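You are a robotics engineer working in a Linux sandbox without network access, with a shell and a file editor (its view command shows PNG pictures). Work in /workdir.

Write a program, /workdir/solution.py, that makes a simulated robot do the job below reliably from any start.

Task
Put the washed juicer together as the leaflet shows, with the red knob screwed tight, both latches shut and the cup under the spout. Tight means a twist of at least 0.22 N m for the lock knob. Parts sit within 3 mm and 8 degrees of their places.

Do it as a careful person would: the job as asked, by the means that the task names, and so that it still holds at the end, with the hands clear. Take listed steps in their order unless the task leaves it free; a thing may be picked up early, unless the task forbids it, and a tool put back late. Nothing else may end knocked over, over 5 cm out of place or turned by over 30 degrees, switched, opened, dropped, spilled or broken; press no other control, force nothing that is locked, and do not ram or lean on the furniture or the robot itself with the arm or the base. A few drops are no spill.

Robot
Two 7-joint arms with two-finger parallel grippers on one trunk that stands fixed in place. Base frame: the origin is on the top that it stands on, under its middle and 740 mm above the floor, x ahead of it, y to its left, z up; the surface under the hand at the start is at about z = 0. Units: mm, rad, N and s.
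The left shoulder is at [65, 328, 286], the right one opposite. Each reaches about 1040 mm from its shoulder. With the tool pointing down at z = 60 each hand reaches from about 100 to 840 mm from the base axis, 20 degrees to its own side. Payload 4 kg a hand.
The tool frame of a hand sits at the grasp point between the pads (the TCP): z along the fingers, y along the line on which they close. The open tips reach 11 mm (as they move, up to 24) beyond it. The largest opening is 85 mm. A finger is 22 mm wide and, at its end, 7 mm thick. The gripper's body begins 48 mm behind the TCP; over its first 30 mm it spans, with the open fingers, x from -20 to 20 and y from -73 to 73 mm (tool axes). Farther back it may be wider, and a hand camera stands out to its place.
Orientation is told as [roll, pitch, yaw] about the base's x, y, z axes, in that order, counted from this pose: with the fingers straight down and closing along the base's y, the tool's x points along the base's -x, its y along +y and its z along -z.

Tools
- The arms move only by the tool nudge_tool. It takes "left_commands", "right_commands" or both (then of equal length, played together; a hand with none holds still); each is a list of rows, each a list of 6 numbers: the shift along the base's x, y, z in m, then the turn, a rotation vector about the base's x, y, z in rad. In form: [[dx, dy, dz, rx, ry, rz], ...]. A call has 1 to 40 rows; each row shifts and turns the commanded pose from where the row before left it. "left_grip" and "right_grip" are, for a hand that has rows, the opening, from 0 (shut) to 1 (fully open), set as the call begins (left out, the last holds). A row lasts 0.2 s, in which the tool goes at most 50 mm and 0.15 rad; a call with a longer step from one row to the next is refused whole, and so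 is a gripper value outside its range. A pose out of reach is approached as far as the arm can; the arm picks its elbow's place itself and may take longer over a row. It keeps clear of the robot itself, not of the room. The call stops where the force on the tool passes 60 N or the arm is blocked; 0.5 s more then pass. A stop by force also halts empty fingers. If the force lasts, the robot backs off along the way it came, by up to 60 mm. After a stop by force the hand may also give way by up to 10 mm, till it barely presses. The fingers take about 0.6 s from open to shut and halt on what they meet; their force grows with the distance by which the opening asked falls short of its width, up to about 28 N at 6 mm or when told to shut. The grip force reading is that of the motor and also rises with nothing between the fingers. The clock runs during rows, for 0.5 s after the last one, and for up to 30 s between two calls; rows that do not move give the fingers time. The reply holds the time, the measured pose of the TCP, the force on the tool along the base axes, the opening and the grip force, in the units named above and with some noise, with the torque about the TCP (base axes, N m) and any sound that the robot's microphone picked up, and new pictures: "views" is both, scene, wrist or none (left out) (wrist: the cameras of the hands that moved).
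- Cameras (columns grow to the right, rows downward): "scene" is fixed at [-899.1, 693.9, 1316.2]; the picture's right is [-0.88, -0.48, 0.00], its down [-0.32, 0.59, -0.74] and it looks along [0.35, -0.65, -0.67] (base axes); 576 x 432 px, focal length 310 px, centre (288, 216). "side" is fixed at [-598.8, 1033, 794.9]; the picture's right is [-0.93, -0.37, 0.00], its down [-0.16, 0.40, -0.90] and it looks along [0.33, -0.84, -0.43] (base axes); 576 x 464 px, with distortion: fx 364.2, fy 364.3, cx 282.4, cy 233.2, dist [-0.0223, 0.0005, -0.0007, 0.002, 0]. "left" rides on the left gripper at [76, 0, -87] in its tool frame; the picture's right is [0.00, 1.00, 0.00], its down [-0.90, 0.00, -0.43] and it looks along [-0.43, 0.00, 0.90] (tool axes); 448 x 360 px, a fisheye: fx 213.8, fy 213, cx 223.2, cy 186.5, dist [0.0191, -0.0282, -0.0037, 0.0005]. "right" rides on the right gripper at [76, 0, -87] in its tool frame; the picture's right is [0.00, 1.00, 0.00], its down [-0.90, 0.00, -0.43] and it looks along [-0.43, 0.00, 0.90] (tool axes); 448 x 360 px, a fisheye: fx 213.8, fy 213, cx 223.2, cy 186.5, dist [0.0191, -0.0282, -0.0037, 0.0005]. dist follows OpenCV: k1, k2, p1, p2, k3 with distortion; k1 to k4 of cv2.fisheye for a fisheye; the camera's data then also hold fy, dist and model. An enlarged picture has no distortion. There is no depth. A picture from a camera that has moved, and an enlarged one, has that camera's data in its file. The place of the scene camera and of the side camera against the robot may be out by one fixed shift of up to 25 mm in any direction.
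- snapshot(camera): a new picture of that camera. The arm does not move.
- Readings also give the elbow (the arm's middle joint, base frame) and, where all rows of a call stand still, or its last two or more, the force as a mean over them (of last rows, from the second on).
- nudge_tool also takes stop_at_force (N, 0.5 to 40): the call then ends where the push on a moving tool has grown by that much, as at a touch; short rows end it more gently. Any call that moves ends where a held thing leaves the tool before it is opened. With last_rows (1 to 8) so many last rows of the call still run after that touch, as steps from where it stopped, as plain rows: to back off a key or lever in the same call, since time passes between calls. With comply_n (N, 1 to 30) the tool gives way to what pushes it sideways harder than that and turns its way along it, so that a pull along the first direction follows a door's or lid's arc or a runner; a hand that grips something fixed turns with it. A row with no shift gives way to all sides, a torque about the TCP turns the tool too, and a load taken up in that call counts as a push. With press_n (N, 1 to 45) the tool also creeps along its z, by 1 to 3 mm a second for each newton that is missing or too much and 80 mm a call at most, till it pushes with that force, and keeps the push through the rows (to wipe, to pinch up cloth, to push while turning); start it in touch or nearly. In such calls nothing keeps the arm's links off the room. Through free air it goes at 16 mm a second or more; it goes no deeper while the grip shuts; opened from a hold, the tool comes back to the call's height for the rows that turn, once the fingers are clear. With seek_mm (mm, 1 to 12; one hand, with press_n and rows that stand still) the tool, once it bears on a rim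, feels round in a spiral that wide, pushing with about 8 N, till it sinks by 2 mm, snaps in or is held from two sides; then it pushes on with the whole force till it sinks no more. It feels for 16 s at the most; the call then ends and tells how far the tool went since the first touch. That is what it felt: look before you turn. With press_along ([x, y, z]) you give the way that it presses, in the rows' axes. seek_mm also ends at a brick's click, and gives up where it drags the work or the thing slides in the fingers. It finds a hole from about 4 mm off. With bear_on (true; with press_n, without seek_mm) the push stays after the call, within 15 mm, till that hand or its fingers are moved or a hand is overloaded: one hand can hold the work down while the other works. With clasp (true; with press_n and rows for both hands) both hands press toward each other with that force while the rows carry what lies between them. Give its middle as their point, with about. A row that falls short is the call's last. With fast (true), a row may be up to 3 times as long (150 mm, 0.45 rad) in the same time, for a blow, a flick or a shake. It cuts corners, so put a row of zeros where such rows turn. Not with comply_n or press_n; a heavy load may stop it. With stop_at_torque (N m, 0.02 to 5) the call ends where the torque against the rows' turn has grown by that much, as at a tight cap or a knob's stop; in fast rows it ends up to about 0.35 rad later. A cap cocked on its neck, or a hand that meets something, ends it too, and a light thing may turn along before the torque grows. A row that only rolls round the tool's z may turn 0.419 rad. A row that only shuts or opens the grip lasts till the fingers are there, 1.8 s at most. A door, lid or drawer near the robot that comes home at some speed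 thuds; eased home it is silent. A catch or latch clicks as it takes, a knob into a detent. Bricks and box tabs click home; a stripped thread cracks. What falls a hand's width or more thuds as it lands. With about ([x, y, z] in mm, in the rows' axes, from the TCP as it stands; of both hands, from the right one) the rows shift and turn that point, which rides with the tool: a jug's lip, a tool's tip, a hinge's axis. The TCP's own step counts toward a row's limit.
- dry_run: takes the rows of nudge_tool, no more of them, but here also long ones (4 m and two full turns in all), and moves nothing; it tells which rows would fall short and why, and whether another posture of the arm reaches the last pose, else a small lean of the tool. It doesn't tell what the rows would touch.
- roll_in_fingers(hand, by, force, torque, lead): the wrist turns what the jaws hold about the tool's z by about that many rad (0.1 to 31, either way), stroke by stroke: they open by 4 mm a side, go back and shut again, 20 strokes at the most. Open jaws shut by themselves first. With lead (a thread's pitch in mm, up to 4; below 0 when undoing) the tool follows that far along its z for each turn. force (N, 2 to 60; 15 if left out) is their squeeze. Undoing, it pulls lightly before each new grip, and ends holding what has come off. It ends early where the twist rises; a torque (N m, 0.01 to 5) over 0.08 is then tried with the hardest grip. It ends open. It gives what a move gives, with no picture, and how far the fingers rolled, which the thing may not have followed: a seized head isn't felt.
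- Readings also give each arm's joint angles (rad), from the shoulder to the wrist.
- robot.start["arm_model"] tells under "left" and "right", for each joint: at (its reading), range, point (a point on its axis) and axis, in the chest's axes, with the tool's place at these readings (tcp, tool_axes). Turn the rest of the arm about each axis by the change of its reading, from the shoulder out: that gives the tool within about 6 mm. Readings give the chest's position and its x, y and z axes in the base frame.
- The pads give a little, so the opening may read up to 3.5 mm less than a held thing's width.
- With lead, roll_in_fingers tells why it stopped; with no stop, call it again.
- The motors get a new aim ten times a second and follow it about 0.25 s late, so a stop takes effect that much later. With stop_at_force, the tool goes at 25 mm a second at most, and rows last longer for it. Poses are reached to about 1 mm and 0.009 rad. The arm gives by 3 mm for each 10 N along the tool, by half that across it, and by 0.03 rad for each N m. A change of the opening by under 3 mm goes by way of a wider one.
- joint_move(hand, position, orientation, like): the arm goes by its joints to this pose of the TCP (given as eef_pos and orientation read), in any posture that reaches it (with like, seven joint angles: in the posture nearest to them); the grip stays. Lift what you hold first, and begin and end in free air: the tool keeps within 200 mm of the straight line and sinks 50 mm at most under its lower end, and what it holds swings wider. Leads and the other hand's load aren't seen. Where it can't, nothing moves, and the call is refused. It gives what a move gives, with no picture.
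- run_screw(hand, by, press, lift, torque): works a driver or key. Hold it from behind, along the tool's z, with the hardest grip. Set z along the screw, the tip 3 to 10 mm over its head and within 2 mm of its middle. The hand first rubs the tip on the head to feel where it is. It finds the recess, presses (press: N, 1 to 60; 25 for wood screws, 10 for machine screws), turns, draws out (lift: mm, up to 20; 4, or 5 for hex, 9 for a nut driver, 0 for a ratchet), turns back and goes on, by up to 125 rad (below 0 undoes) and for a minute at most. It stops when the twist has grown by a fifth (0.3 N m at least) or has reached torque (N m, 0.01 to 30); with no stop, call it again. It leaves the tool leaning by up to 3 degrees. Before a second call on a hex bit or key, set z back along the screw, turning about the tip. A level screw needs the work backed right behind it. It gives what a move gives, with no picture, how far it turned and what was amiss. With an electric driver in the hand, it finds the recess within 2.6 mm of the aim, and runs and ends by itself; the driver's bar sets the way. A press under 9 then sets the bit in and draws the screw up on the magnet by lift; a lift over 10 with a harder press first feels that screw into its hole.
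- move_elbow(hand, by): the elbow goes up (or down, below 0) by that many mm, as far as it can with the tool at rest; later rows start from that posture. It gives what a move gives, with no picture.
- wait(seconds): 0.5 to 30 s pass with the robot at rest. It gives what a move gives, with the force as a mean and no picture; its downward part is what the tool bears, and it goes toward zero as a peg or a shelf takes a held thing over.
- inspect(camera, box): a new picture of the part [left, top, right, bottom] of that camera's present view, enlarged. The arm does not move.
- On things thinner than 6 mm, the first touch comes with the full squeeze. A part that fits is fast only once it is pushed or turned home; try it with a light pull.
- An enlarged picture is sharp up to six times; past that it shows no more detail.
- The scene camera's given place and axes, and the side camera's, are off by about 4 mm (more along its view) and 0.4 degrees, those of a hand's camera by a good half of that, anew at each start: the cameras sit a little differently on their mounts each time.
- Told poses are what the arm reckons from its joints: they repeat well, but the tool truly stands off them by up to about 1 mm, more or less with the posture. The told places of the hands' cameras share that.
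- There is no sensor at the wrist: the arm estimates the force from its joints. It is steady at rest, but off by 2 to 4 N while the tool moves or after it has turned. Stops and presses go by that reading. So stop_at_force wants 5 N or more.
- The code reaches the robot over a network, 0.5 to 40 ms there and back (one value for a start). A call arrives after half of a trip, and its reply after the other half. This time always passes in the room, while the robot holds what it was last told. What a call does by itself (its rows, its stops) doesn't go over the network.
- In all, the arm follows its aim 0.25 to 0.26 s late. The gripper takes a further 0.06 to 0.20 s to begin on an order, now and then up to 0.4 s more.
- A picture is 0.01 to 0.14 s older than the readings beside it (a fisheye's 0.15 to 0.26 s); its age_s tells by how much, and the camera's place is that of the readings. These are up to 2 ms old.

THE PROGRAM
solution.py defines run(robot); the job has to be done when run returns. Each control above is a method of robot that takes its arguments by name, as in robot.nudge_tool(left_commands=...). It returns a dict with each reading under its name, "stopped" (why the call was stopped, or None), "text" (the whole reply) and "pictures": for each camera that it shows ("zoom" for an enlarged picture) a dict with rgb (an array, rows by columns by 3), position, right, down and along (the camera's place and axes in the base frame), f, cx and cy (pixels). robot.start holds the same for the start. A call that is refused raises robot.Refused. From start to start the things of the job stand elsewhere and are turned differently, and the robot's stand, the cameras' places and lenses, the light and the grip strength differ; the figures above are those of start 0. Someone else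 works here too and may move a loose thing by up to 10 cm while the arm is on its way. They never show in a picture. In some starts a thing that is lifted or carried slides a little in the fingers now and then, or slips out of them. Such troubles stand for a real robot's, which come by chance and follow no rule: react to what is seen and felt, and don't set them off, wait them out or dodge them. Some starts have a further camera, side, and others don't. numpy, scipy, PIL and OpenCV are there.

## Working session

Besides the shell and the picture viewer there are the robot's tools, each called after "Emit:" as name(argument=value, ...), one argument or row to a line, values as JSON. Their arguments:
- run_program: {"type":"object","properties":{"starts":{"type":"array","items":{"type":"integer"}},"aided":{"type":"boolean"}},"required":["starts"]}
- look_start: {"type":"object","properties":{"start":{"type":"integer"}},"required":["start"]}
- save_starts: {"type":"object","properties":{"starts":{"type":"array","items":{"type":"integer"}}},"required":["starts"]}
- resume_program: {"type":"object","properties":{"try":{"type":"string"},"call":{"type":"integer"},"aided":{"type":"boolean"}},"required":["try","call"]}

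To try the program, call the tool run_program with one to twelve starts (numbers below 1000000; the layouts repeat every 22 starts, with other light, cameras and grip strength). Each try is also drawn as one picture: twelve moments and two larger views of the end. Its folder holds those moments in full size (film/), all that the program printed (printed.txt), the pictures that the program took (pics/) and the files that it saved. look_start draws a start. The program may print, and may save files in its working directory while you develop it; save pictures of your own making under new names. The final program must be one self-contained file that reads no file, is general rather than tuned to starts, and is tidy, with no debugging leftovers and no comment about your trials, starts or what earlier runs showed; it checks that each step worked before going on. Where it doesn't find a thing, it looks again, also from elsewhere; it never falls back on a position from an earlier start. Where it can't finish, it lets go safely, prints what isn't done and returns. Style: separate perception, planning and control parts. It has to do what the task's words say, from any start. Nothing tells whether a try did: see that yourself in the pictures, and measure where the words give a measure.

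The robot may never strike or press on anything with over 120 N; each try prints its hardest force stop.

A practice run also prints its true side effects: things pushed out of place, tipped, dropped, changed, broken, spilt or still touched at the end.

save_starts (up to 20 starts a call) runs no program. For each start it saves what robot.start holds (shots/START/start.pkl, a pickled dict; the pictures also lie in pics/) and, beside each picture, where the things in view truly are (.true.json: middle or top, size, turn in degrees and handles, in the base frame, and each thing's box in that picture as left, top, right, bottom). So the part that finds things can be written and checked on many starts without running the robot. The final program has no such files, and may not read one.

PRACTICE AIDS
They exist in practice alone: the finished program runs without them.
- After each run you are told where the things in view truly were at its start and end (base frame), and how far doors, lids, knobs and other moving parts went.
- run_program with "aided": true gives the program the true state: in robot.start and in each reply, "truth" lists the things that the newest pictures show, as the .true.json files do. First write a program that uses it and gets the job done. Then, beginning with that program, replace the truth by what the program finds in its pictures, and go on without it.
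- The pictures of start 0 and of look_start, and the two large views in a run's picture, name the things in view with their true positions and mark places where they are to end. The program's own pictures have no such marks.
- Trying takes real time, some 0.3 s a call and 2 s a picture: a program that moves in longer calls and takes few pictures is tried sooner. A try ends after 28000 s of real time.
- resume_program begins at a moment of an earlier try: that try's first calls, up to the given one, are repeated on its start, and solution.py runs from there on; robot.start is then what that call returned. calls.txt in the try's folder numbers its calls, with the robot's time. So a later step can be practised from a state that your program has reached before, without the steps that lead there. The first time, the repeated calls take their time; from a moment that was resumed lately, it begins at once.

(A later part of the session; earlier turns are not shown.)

```bash
cd /workdir; ls; wc -l src/*.py; ls tools; cat tools/build.py
```

```text
pics
runs
shots
solution.py
src
start0
tools
view
   114 src/a_geometry.py
   157 src/b_shapes.py
   268 src/c_models.py
   224 src/d_vision.py
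   233 src/e_search.py
   680 src/f_planning.py
   132 src/g_control.py
    98 src/h_arms.py
   244 src/i_looking.py
   301 src/j_job.py
  2451 total
__pycache__
build.py
common.py
ctx.sh
d1.py
d2.py
d3.py
d4.py
d5.py
d6.py
d7.py
d8.py
d9.py
dev.py
dims.py
ed.py
explore2.py
fits.py
fl.py
hooks.py
layouts.py
mosaic.py
p1.py
p2.py
p3.py
p4.py
protos.py
q.py
r1.py
r2.py
r3.py
rect.py
s1.py
s2.py
s3.py
s4.py
sc.py
show.py
sv.py
t1.py
tile.py
top.py
truth.py
x1.py
x2.py
x3.py
"""python3 tools/build.py [hook file]  -> solution.py"""
import sys,glob,re
out=[]
for f in sorted(glob.glob('/workdir/src/[a-z]_*.py')):
    s=re.sub(r'^from [a-z]_\w+ import \*\n','',open(f).read(),flags=re.M).strip('\n'); out.append(s)
s='\n\n\n'.join(out)+'\n'
if len(sys.argv)>1:
    s="import os\nos.environ['OMP_NUM_THREADS']=os.environ['OPENBLAS_NUM_THREADS']='1'\n"+s
    for h in sys.argv[1:]: s+='\n\n'+open(f'/workdir/tools/{h}.py').read()
else:
    s=re.sub(r'^def note\(.*\n    pass\n\n\n','',s,flags=re.M)
    s=re.sub(r'^ *note\(.*\n','',s,flags=re.M)
open('/workdir/solution.py','w').write(s); compile(s,'solution.py','exec'); print(len(s.splitlines()),'lines')
```

```bash
cd /workdir; cat src/a_geometry.py src/b_shapes.py
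```

```text
import collections
import functools
import itertools
import math

import cv2
import numpy as np
from scipy import ndimage
from scipy.spatial import cKDTree
from scipy.spatial.transform import Rotation

# ======================================================================================
# Geometry: rigid poses as 4 x 4 matrices, in mm and rad
# ======================================================================================

HANDS = ("left", "right")
TOOL_DOWN = np.diag([-1.0, 1.0, -1.0])
UP = np.array([0.0, 0.0, 1.0])
CUBE_CORNERS = np.array(list(itertools.product((-1, 1), repeat=3)), float)


def other_hand(name):
    return HANDS[1 - HANDS.index(name)]


def unit(v):
    v = np.asarray(v, float)
    return v / np.maximum(np.linalg.norm(v, axis=-1, keepdims=True), 1e-12)


def wrap(angle, period=2 * math.pi):
    return (angle + period / 2) % period - period / 2


def rot(vector):
    return Rotation.from_rotvec(vector).as_matrix()


def rotvec(matrix):
    return Rotation.from_matrix(matrix).as_rotvec()


def axis_turns(axis, angles):
    """Rotations about a coordinate axis, one for each angle."""
    cross = np.cross(np.eye(3), np.eye(3)[axis])
    angles = angles[..., None, None]
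    return np.eye(3) + np.sin(angles) * cross + (1 - np.cos(angles)) * (cross @ cross)


def frame(position=(0, 0, 0), rotation=None):
    pose = np.eye(4)
    pose[:3, 3] = position
    if rotation is not None:
        pose[:3, :3] = rotation
    return pose


def shift(x=0.0, y=0.0, z=0.0):
    return frame((x, y, z))


def turn(x=0.0, y=0.0, z=0.0):
    return frame(rotation=rot((x, y, z)))


def upright(x, y, z=0.0, yaw=0.0):
    return frame((x, y, z), rot((0, 0, yaw)))


def inverse(pose):
    return frame(-pose[:3, :3].T @ pose[:3, 3], pose[:3, :3].T)


def apply(pose, points):
    return np.asarray(points, float) @ pose[:3, :3].T + pose[:3, 3]


def yaw_of(pose):
    return math.atan2(pose[1, 0] - pose[0, 1], pose[0, 0] + pose[1, 1])


def tilt_of(pose):
    return math.acos(np.clip(pose[2, 2], -1, 1))


def is_upright(pose):
    return tilt_of(pose) < 0.3


def gap(a, b):
    """Distance and angle between two poses."""
    return np.linalg.norm(a[:3, 3] - b[:3, 3]), np.linalg.norm(rotvec(a[:3, :3] @ b[:3, :3].T))


def slid(before, after):
    """`before`, shifted and turned on the table as far as `after` is."""
    return frame((*after[:2, 3], before[2, 3]), rot(UP * yaw_of(after @ inverse(before))) @ before[:3, :3])


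def between(a, b, share):
    spin = rotvec(b[:3, :3] @ a[:3, :3].T)
    return frame(a[:3, 3] + share * (b[:3, 3] - a[:3, 3]), rot(share * spin) @ a[:3, :3])


def tool_frame(position, along, closing):
    """Tool pose whose fingers point `along` and close on the line `closing`."""
    z = unit(along)
    y = unit(np.asarray(closing, float) - z * (z @ closing))
    return frame(position, np.column_stack([np.cross(y, z), y, z]))


def polar(radius, angle, z=0.0):
    angle = np.asarray(angle, float)
    return np.stack(np.broadcast_arrays(radius * np.cos(angle), radius * np.sin(angle), z), -1)
from a_geometry import *

# ======================================================================================
# Shapes: triangle meshes with the edges that a camera can see
# ======================================================================================

SIDES = 48


def stadium(radius, length=0.0):
    """Outline of a circle about the origin, drawn out towards -y by `length`."""
    if not length:
        return polar(radius, np.arange(SIDES) * 2 * math.pi / SIDES)[:, :2]
    half = polar(radius, np.linspace(0, math.pi, SIDES // 2 + 1))[:, :2]
    return np.vstack([half, -half - (0, length)])


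def hexagon(flats, corners=6):
    """Hexagon with a flat facing +x, `flats` across, with `corners` points on its outline."""
    angle = np.arange(corners) * 2 * math.pi / corners + (math.pi / 6 if corners == 6 else 0)
    return polar(flats / 2 / np.cos(wrap(angle, math.pi / 3)), angle)[:, :2]


def rounded(half_x, half_y, radius):
    arc = np.linspace(0, math.pi / 2, 5)
    signs = ((1, 1), (-1, 1), (-1, -1), (1, -1))
    return np.vstack([polar(radius, arc + k * math.pi / 2)[:, :2] + (sx * (half_x - radius), sy * (half_y - radius))
                      for k, (sx, sy) in enumerate(signs)])


def ring(outline, z):
    return np.column_stack([outline, np.full(len(outline), float(z))])


def cap(points):
    """Triangles that fill a flat outline which runs anticlockwise about z."""
    left, out = list(range(len(points))), []
    while len(left) > 3:
        for k in range(len(left)):
            ear = [left[k - 1], left[k], left[(k + 1) % len(left)]]
            corners = points[ear, :2]
            sides = np.roll(corners, -1, 0) - corners
            rest = points[[i for i in left if i not in ear], None, :2] - corners
            inside = (sides[:, 0] * rest[..., 1] - sides[:, 1] * rest[..., 0] > -1e-9).all(1)
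            if sides[0, 0] * sides[1, 1] - sides[0, 1] * sides[1, 0] > 1e-9 and not inside.any():
                break
        out.append(ear)
        del left[k]
    return points[np.array(out + [left])]


def ball_triangles(balls):
    """A rough skin over balls, which are rows of x, y, z and radius."""
    rim = polar(1, np.arange(5) * math.pi / 2)
    upper = np.array([(a, b, UP) for a, b in zip(rim, rim[1:])])
    faces = 1.45 * np.concatenate([upper, upper[:, ::-1] * (1, 1, -1)])
    return (balls[:, None, None, :3] + faces * balls[:, None, None, 3:]).reshape(-1, 3, 3)


class Shape:
    """Triangles, and the outward edges between them, each with the normals of its two faces."""

    def __init__(self, triangles, opaque, edges, normals, sharp):
        self.triangles, self.opaque = triangles, opaque
        self.edges, self.normals, self.sharp = edges, normals, sharp
        self._skins = {}

    @classmethod
    def loft(cls, rings, hollow=False, clear=False, smooth=False):
        """Skin over rings that go up the outside; a hollow shape goes on down the inside."""
        rings = np.array(list(rings) + ([rings[0]] if hollow else []), float)
        a, d = rings[:-1], rings[1:]
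        b, c = np.roll(a, -1, 1), np.roll(d, -1, 1)
        faces = [np.stack([a, b, c], 2).reshape(-1, 3, 3), np.stack([a, c, d], 2).reshape(-1, 3, 3)]
        if not hollow:
            faces += [cap(rings[0])[:, ::-1], cap(rings[-1])]
        faces = np.concatenate(faces)
        normal = unit(np.cross(faces[:, 1] - faces[:, 0], faces[:, 2] - faces[:, 0]))
        seen, edges, normals = {}, [], []
        for index, face in enumerate(faces):
            for k in range(3):
                p, q = face[k], face[(k + 1) % 3]
                other = seen.get((q.tobytes(), p.tobytes()))
                if other is None:
                    seen[p.tobytes(), q.tobytes()] = index
                elif np.cross(normal[index], normal[other]) @ unit(q - p) > 0.02:
                    edges.append((p, q))
                    normals.append((normal[index], normal[other]))
        normals = np.array(normals)
        sharp = ((normals[:, 0] * normals[:, 1]).sum(1) < 0.88) & (not smooth)
        return cls(faces, np.full(len(faces), not clear), np.array(edges), normals, np.where(sharp, 1 + clear, 0))

    @classmethod
    def lathe(cls, profile, length=0.0, **kind):
        return cls.loft([ring(stadium(r, length), z) for r, z in profile], **kind)

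    @classmethod
    def prism(cls, outline, low, high, **kind):
        return cls.loft([ring(outline, low), ring(outline, high)], **kind)

    @classmethod
    def box(cls, x, y, z, **kind):
        return cls.prism([(x[0], y[0]), (x[1], y[0]), (x[1], y[1]), (x[0], y[1])], *z, **kind)

    @classmethod
    def pebble(cls, centre, size, radius):
        """Box with all its edges rounded."""
        half, rings = np.array(size) / 2, []
        for angle in np.r_[np.linspace(-1.4, 0, 4), np.linspace(1e-9, 1.4, 4)]:
            inset = radius * (1 - math.cos(angle))
            z = (half[2] - radius) * (1 if angle > 0 else -1) + radius * math.sin(angle)
            rings.append(ring(rounded(half[0] - inset, half[1] - inset, radius - inset), z) + centre)
        return cls.loft(rings, smooth=True)

    def __add__(self, other):
        names = ("triangles", "opaque", "edges", "normals", "sharp")
        return Shape(*(np.concatenate([getattr(self, n), getattr(other, n)]) for n in names))

    def moved(self, pose):
        return Shape(apply(pose, self.triangles), self.opaque, apply(pose, self.edges),
                     self.normals @ pose[:3, :3].T, self.sharp)

    def showing(self, test):
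        """The same solid with only those edges to look for whose middles (x, y, z) pass the test."""
        keep = test(*self.edges.mean(1).T)
        return Shape(self.triangles, self.opaque, self.edges[keep], self.normals[keep], self.sharp[keep])

    def plain(self):
        return self.showing(lambda x, y, z: np.zeros(len(x), bool))

    def centre_of_weight(self):
        sides = self.triangles[:, 1:] - self.triangles[:, :1]
        return np.average(self.triangles.mean(1), 0, np.linalg.norm(np.cross(sides[:, 0], sides[:, 1]), axis=1))

    def solid(self, pose):
        """The triangles that hide what lies behind them."""
        return apply(pose, self.triangles[self.opaque])

    def outline(self, eye):
        """Indices of the edges that stand out when seen from `eye`: creases and silhouettes."""
        facing = np.einsum("efk,ek->ef", self.normals, eye - self.edges.mean(1)) > 0
        shown = (facing[:, 0] != facing[:, 1]) | ((self.sharp == 1) & facing.any(1)) | (self.sharp == 2)
        return np.flatnonzero(shown)

    def skin(self, spacing=3.0):
        """Points all over the surface, for clearance checks."""
        if spacing not in self._skins:
            clouds = []
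            for face in self.triangles:
                lengths = np.linalg.norm(np.roll(face, -1, 0) - np.roll(face, -2, 0), axis=1)
                apex, left, right = np.roll(face, -lengths.argmin(), 0)
                base = np.linspace(left, right, int(lengths.min() / spacing * 1.5) + 2)
                clouds.append(np.linspace(base, apex, int(lengths.max() / spacing * 1.5) + 2).reshape(-1, 3))
            cloud = np.concatenate(clouds)
            cells = np.round(cloud / spacing).astype(np.int64) @ (1 << 40, 1 << 20, 1)
            self._skins[spacing] = cloud[np.unique(cells, return_index=True)[1]]
        return self._skins[spacing]
```

```bash
cd /workdir; cat src/c_models.py
```

```text
from b_shapes import *

# ======================================================================================
# Models: the gripper, the fixed surroundings and the parts of the juicer
# ======================================================================================

FULL_OPENING = 85.0
PAD_HALF_WIDTH = 11.0


def finger_reach(opening):
    """How far the fingertips stand beyond the TCP."""
    return math.sqrt(57.15 ** 2 - (opening / 2 - 5.5) ** 2) - 32.6


@functools.lru_cache(maxsize=None)
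def hand_boxes(opening):
    """The half of the hand on the tool's +y side, as poses and half sizes of boxes."""
    half, tip = opening / 2, finger_reach(opening)
    elbow = (55 + 7 * min(opening / 40, 1), -67 - 24 * opening / FULL_OPENING)

    def block(x, y, z):
        return shift(*np.mean([x, y, z], 1)), np.ptp([x, y, z], axis=1) / 2

    def link(a, b, half_width, half_thickness):
        along = np.subtract(b, a)
        pose = shift(0, *np.add(a, b) / 2) @ turn(x=-math.atan2(*along))
        return pose, (half_width, half_thickness, np.linalg.norm(along) / 2 + half_thickness / 2)

    boxes = [block((-11, 11), (half, half + 7), (tip - 38, tip)),
             block((-7.5, 7.5), (half + 7, half + 13), (tip - 42, tip - 6.5)),
             link((half + 6, tip - 43), (half + 27, tip - 50), 14, 6),
             link((13, -81), (half + 7.6, tip - 46), 19, 6.5),
             link((half + 25.5, tip - 50), elbow, 13.5, 7),
             link((30, -100), elbow, 13, 9),
             block((-17, 17), (0, 30), (-70, -49)),
             block((-30, 30), (0, 42), (-100, -70)),
             block((-40, 40), (0, 42), (-135, -100)),
             block((-55, -30), (0, 16), (-126, -85)),
             block((35, 102), (0, 17), (-135, -83)),
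             block((30, 86), (0, 47), (-180, -131)),
             block((-46, 46), (0, 46), (-355, -131))]
    return np.array([pose for pose, _ in boxes]), np.array([size for _, size in boxes], float)


@functools.lru_cache(maxsize=None)
def hand_shape(opening, boxes=None, margin=0.0):
    """The hand in the tool's frame, or only so many of its boxes from the fingertips on."""
    mirror = np.diag([1.0, -1, 1, 1])
    return functools.reduce(Shape.__add__, (Shape.box(*np.outer(size + margin, (-1, 1))).moved(side @ pose @ side)
                                            for pose, size in list(zip(*hand_boxes(opening)))[:boxes]
                                            for side in (np.eye(4), mirror)))


MAST = (Shape.lathe([(51, 0), (51, 62)]) + Shape.box((-110, 72), (-28, 28), (60, 107))
        + Shape.lathe([(19, 100), (19, 800)]))
ARM_FOOT = Shape.lathe([(48, 0), (48, 200), (62, 250), (62, 345)]) + Shape.box((-72, 0), (-38, 38), (0, 95))
TABLE_FRONT = -110.0

Grasp = collections.namedtuple("Grasp", "tool width spare cost fits", defaults=[True])
LEANS = np.radians([0, 10, -10, 20, -20, 30, -30, 42, -42])
ALL_ROUND = np.radians(np.arange(0, 360, 15))


def pinches(centre, closing, width, bite, floor, spare=26.0, cost=0.0, leans=LEANS, along=-UP):
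    """Grasps that close on `centre`, with the tips up to `bite` beyond it and never below `floor`.

    The part's own shape lets the fingers open by `spare` more than its `width`.
    """
    out = []
    for side, lean in itertools.product((1, -1), leans):
        lean *= side
        aside = np.clip(lean * 17, -6, 6) if centre[2] - floor < bite + 4 else 0.0
        depth = min(bite, (centre[2] - floor - (PAD_HALF_WIDTH - abs(aside)) * abs(math.sin(lean))) / math.cos(lean))
        tool = tool_frame(centre, along, side * np.asarray(closing, float)) @ turn(y=lean)
        tool = tool @ shift(aside, 0, depth - finger_reach(width))
        out.append(Grasp(tool, width, min(spare, FULL_OPENING - width), cost + (lean / 0.45) ** 2))
    return out


def across(height, width, bite, floor, angles=ALL_ROUND[:12], **more):
    """Grasps across the axis of a part that stands on it."""
    return [g for a in angles for g in pinches((0, 0, height), polar(1, a), width, bite, floor, **more)]


def makeshift(grasps):
    """The grasps, marked as good for moving the part on the table but not for fitting it."""
    return [grasp._replace(fits=False) for grasp in grasps]


def waist(height, width, bite, angles=ALL_ROUND[:12]):
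    """Ways to pinch a round part across its axis, each as a centre, a closing line, a width and a bite."""
    return [((0, 0, height), polar(1, a), width, bite) for a in angles]


Rest = collections.namedtuple("Rest", "pose shape period")


def rests_of(shape, period):
    """The ways in which a shape can stay on the table: upright, and as it lies once it has tipped over."""
    weight, rests = shape.centre_of_weight(), [Rest(np.eye(4), shape, period)]
    for quarter in range(1 if period < math.pi else 4):
        tilts = rot(np.outer(np.radians(np.arange(200)), polar(1, (quarter + 1) * math.pi / 2)))
        height = ((weight - shape.triangles.reshape(-1, 3)) @ tilts[:, 2].T).max(0)
        for k in range(40, 170 if quarter else 181):
            if height[k] == height[k - 15:k + 16].min() < min(height[k - 15:k].max(), height[k:k + 16].max()) - 0.5:
                pose = frame(UP * height[k], tilts[k]) @ shift(*-weight)
                rests.append(Rest(pose, shape.moved(pose), period if k == 180 else 2 * math.pi))
    return rests


GREY, GREEN, RED, ORANGE = (0.005, 0.02), (-0.11, 0.15), (0.33, 0.02), (0.32, 0.1)


class Part:
    """A loose part. Its origin is at the middle of its foot; `seat` is its place in the frame of its `mate`.

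    period: the turn after which it fits again, 0 for a round part
    hover, mouth: from how high it comes to its seat, and how far from home it begins to fit closely
    thread: how far it goes in by screwing
    play: how far it may stay out of its seat along x, y and z if it is not home
    push: the force that presses it home
    squeeze: by how much the fingers close past its width
    waists: where it can be pinched when it has fallen over (see `waist`)
    twins: turns about its middle after which it looks nearly the same
    tint, badge: its colour (see View.tint), and a mark on it as its shape and colour
    """

    def __init__(self, name, shape, grasps=(), mate=None, seat=(0, 0, 0), period=2 * math.pi, hover=0.0, mouth=0.0,
                 thread=0.0, play=(0.8, 0.8, 5), push=12.0, squeeze=FULL_OPENING, waists=(), twins=(), tint=GREY,
                 badge=None):
        self.name, self.shape, self.grasps, self.mate = name, shape, list(grasps), mate
        self.seat, self.period, self.hover, self.mouth, self.thread = shift(*seat), period, hover, mouth, thread
        self.play, self.push, self.squeeze = np.array(play, float), push, squeeze
        self.colours = [colour for colour in ((shape, tint), badge) if colour and colour[1]]
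        corners = shape.triangles.reshape(-1, 3)
        self.middle = (corners.min(0) + corners.max(0)) / 2
        self.radius = np.linalg.norm(corners - self.middle, axis=1).max()
        self.height = corners[:, 2].max()
        self.box = self.middle + CUBE_CORNERS * (corners.max(0) - self.middle)
        self.waists, self.rests = waists, rests_of(shape, period)
        self.twins = [shift(*self.middle) @ twin @ shift(*-self.middle) for twin in (np.eye(4), *twins)]

    def turns(self):
        """The turns about its axis that leave it looking the same."""
        return np.arange(0, 2 * math.pi - 0.01, self.period) if self.period else ALL_ROUND


def motor_shape():
    def wall(radius):
        corner = polar(radius, np.linspace(-math.acos(42 / radius), 0, 9))[:, :2] - (0, 80)
        return np.vstack([corner, stadium(radius, 80)[:SIDES // 2 + 1], corner[::-1] * (-1, 1)])

    deck = Shape.prism(np.vstack([wall(69.5), [(-42, -80), (42, -80)]]), 9, 95).showing(
        lambda x, y, z: (np.abs(x) < 42.1) & (y < -79))
    shaft = Shape.loft([ring(hexagon(12), 112), ring(hexagon(12), 128.4), ring(hexagon(9.6), 130)])
    return (deck + Shape.prism(np.vstack([wall(72), wall(69.5)[::-1]]), 5, 100).showing(lambda x, y, z: z > 6)
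            + Shape.lathe([(72, 5), (72, 9)], 80).showing(lambda x, y, z: (z < 6) | ((np.abs(x) < 42) & (y < 0)))
            + Shape.lathe([(20, 94), (20, 112.7), (18, 114.7)]) + shaft + Shape.lathe([(3.9, 125), (3.9, 143), (2.9, 144)])
            + Shape.lathe([(36, 0), (36, 11), (33, 11), (33, 8)]).moved(shift(COASTER))
            + Shape.box((-88, 88), (-87, -49), (43, 57)).plain() + Shape.box((-14, 14), (60, 79), (28, 52)).plain())


def bowl_shape():
    wall = Shape.lathe([(68, 0), (68, 8), (72, 8), (72, 45), (69.8, 45), (69.8, 6.3), (65, 6.3), (65, 0)], 80, hollow=True)
    well = Shape.lathe([(58.7, 0), (58.7, 20.5), (56, 20.5), (56, 3), (20.9, 3), (20.9, 0)], hollow=True)
    spout = Shape.lathe([(11, 71), (11, 84.5), (8, 84.5), (8, 107), (7, 108)]).moved(shift(z=20) @ turn(y=math.pi / 2))
    return (wall.showing(lambda x, y, z: (z > 7) | (np.hypot(x, y - np.clip(y, -80, 0)) > 66))
            + well.showing(lambda x, y, z: (z > 2) | (np.hypot(x, y) < 30))
            + Shape.box((-30, 30), (-131.8, -85), (2.9, 3)).showing(lambda x, y, z: z > 2.95)
            + spout.showing(lambda x, y, z: x > 72) + Shape.lathe([(66, 0.5), (66, 1.5)], 80).plain())


def cover_shape():
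    dome = [(54.5 + 17.5 * math.cos(a), 15 + 24.5 * math.sin(a)) for a in np.linspace(0, 1.5, 7)]
    chute = Shape.lathe([(29.1, 32), (29.1, 64), (26.5, 64), (26.5, 80), (23.4, 80), (23.4, 32)], hollow=True, clear=True)
    lug = Shape.box((69.3, 80), (-80, -56), (6, 15.5))
    return (Shape.lathe([(67, 0), (67, 5.9), (71.9, 6)] + dome, 80, clear=True, smooth=True)
            + chute.showing(lambda x, y, z: (z > 33) | (np.hypot(x, y) < 25)) + lug + lug.moved(shift(-149.3)))


def cup_shape():
    rim = [(28.35 + 1.17 * math.cos(a), 79.5 + 1.17 * math.sin(a)) for a in np.linspace(-1.57, 4.19, 12)]
    floor = Shape.lathe([(23, 2.9), (23, 3)], clear=True).showing(lambda x, y, z: z > 2.95)
    return Shape.lathe([(23.1, 0), (28.5, 79)], clear=True, smooth=True) + floor + Shape.lathe(rim, hollow=True, smooth=True)


def drawer_shape():
    outer, inner = rounded(39.8, 32, 3.7), rounded(37.3, 29.5, 1.3)
    return (Shape.loft([ring(outer, 0), ring(outer, 78), ring(inner, 78), ring(inner, 3)], clear=True)
            + Shape.pebble((0, -44.5, 47.5), (24, 27, 16), 2.5))


def coupling_shape():
    flange, outer, top, hole = stadium(19.6), *(hexagon(flats, SIDES) for flats in (24.2, 21.6, 13))
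    return Shape.loft([ring(flange, 0), ring(flange, 4), ring(outer, 4), ring(outer, 14.5), ring(top, 16),
                       ring(hole, 16), ring(hole, 0)], hollow=True)


def basket_shape():
    profile = [(31.5, 0), (31.5, 2), (51.4, 34), (54.4, 34), (54.4, 38), (50.4, 38), (50.4, 34), (30, 3), (18.1, 3), (18.1, 12)]
    hole = hexagon(25.5, SIDES)
    return Shape.loft([ring(stadium(r), z) for r, z in profile] + [ring(hole, 12), ring(hole, 0)], hollow=True)


COASTER = 107.0
HEX = math.pi / 3
X, Y = np.eye(3)[:2]
FLIP = turn(y=math.pi)
ARROW = Shape.prism([(-5, -4.75), (7.9, 0), (-5, 4.75)], 24, 25.21).showing(lambda x, y, z: z > 25)
MOTOR = Part("motor unit", motor_shape())
DRAWER = Part("pulp drawer", drawer_shape(),
              pinches((0, -51, 47.5), (1, 0, 0), 24, 7, 20, leans=np.radians([20, 30, 42, 55]))
              + pinches((0, -30.7, 68), (0, 1, 0), 2.5, 10, 57.5, cost=0.2)
              + across(70, 64, 12, 58, angles=[math.pi / 2], cost=0.2)
              + [g for side in (1, -1) for g in pinches((38.5 * side, 0, 68), (1, 0, 0), 2.5, 12, 50, cost=0.4)],
              MOTOR, (0, -112.6, 9.7), hover=100, play=(1.5, 5, 0.5), push=8, tint=GREEN,
              waists=[((x, 0, 14), Y, 64, 10) for x in (-26, 0, 26)] + [((0, 18, z), X, 79.6, 10) for z in (20, 58)]
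              + [((0, -50, 47.5), X, 24, 8)])
CUP = Part("cup", cup_shape(), across(72, 55.4, 12, 50), MOTOR, (COASTER, 0, 8), period=0, hover=110, mouth=6,
           play=(4, 4, 0.5), push=0, squeeze=2.8, waists=waist(30, 49.5, 9) + waist(14, 47.5, 9), tint=None)
BOWL = Part("bowl", bowl_shape(),
            pinches((0, -57.3, 13), (0, 1, 0), 3, 9, 5) + pinches((-70.9, -40, 33), (1, 0, 0), 2.5, 14, 12, 13, cost=1.5),
            MOTOR, (0, 0, 95), hover=65, mouth=21, waists=[((0, -51.4, 1.5), Y, 67, 8)], tint=GREEN)
TIP = Part("spout tip", Shape.pebble((0, 0, 12.6), (33, 25, 25.2), 4.3) + ARROW,
           pinches((0, 0, 12.6), (0, 1, 0), 25, 9, 3) + pinches((0, 0, 12.6), (1, 0, 0), 33, 9, 3, cost=0.2)
           + makeshift(across(12.6, 37.8, 9, 3, angles=np.radians([34, -34, 46, -46]), cost=3)),
           BOWL, (101, 0, 7.5), hover=60, mouth=24, play=(5, 0.8, 0.8), badge=(ARROW, GREEN),
           waists=[((0, 0, 12.6), closing, width, 4) for closing, width in ((X, 33), (Y, 25), (UP, 25.2))],
           twins=[turn(z=end) @ turn(x=k * math.pi / 2) for end in (math.pi, 0) for k in range(4) if end or k])
COLLAR = Part("seal collar", Shape.lathe([(28, 0), (28, 9), (25.1, 15), (20.7, 15), (20.7, 1.5), (22.2, 0)], hollow=True),
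              across(6, 56, 5, 1.8), MOTOR, (0, 0, 98), period=0, hover=62, mouth=18, waists=waist(4, 56, 4),
              twins=[FLIP], tint=ORANGE)
COUPLING = Part("coupling", coupling_shape(), across(10, 24.2, 5, 5.5, angles=np.arange(3) * HEX),
                MOTOR, (0, 0, 114), period=HEX, hover=45, mouth=16, waists=waist(2, 39.2, 4))
BASKET = Part("basket", basket_shape(), across(8, 36.2, 4, 4.5, spare=5.5, leans=LEANS[:5], cost=-2)
              + makeshift(g for a in ALL_ROUND for g in pinches(polar(50.5, a, 32), polar(1, a, -0.66), 5, 16, 8, cost=4,
                                                                along=-polar(0.66, a, 1), leans=LEANS[:5])),
              COUPLING, (0, 0, 4), period=HEX, hover=42, mouth=13, push=0, waists=waist(1, 63, 1.5))
KNOB = Part("lock knob", Shape.lathe([(14, 0), (14, 21), (13, 22), (5.5, 22), (5.5, 21.5)]),
            across(13, 28, 9, 3, leans=LEANS[:1]) + makeshift(across(13, 28, 9, 3, leans=LEANS[1:])),
            MOTOR, (0, 0, 130), period=0, hover=42, mouth=7, thread=7.5, push=5, waists=waist(8, 28, 5), twins=[FLIP],
            tint=RED)
COVER = Part("cover", cover_shape(), across(54, 58.2, 9, 43, angles=np.radians([75, 90, 105])),
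             BOWL, (0, 0, 39), hover=42, mouth=8, tint=None)
DISH = Part("feed dish", Shape.lathe([(30.6, 0), (30.6, 11), (52, 14.4), (55.1, 30), (52.5, 30), (49.8, 18),
                                      (27.3, 15.4), (27.3, 0)], hollow=True),
            [g for a in ALL_ROUND for g in pinches(polar(52.7, a, 25), polar(1, a, -0.2), 2.6, 6, 19.5,
                                                   along=-polar(0.2, a, 1), leans=LEANS[:7])],
            COVER, (0, 0, 64), period=0, hover=34, mouth=17, push=0, waists=waist(5, 61.2, 4), tint=GREEN)
PUSHER = Part("pusher", Shape.lathe([(20.2, 0), (22.2, 2), (22.2, 55), (28.8, 55), (28.8, 58.5), (27.5, 60), (14, 60),
                                     (14, 83), (11, 86)]),
              across(73, 28, 10, 62), COVER, (0, 0, 28), period=0, hover=85, mouth=56, push=8,
              waists=waist(30, 44.4, 8) + waist(12, 44.4, 8))
PARTS = (DRAWER, CUP, BOWL, TIP, COLLAR, COUPLING, BASKET, KNOB, COVER, DISH, PUSHER)
LEAFLET = Part("leaflet", Shape.prism([(-96.5, 0), (96.5, 0), (96.5, 265)], -210, 210)
               .moved(frame(rotation=[[0, 0, 1], [1, 0, 0], [0, 1, 0]]))
               .showing(lambda x, y, z: np.abs(z - (y + 96.5) * 265 / 193) < 1), tint=None)

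LATCH = (Shape.box((-0.3, 3.3), (-12.6, 12.6), (0, 104)) + Shape.pebble((-2.6, 0, 105.7), (13.2, 26, 9), 1.5)
         + Shape.pebble((7, 0, 107), (8, 26, 6.2), 1.5))
LATCH_HEAD = (10.8, 0, 109)
LATCH_OPEN = math.radians(30)


def latch_pose(side, angle):
    """The latch on the motor unit's +x (side 1) or -x side (side -1), standing off by `angle`."""
    return shift(0, -68, 50) @ turn(z=0 if side > 0 else math.pi) @ shift(83) @ turn(y=angle)
```

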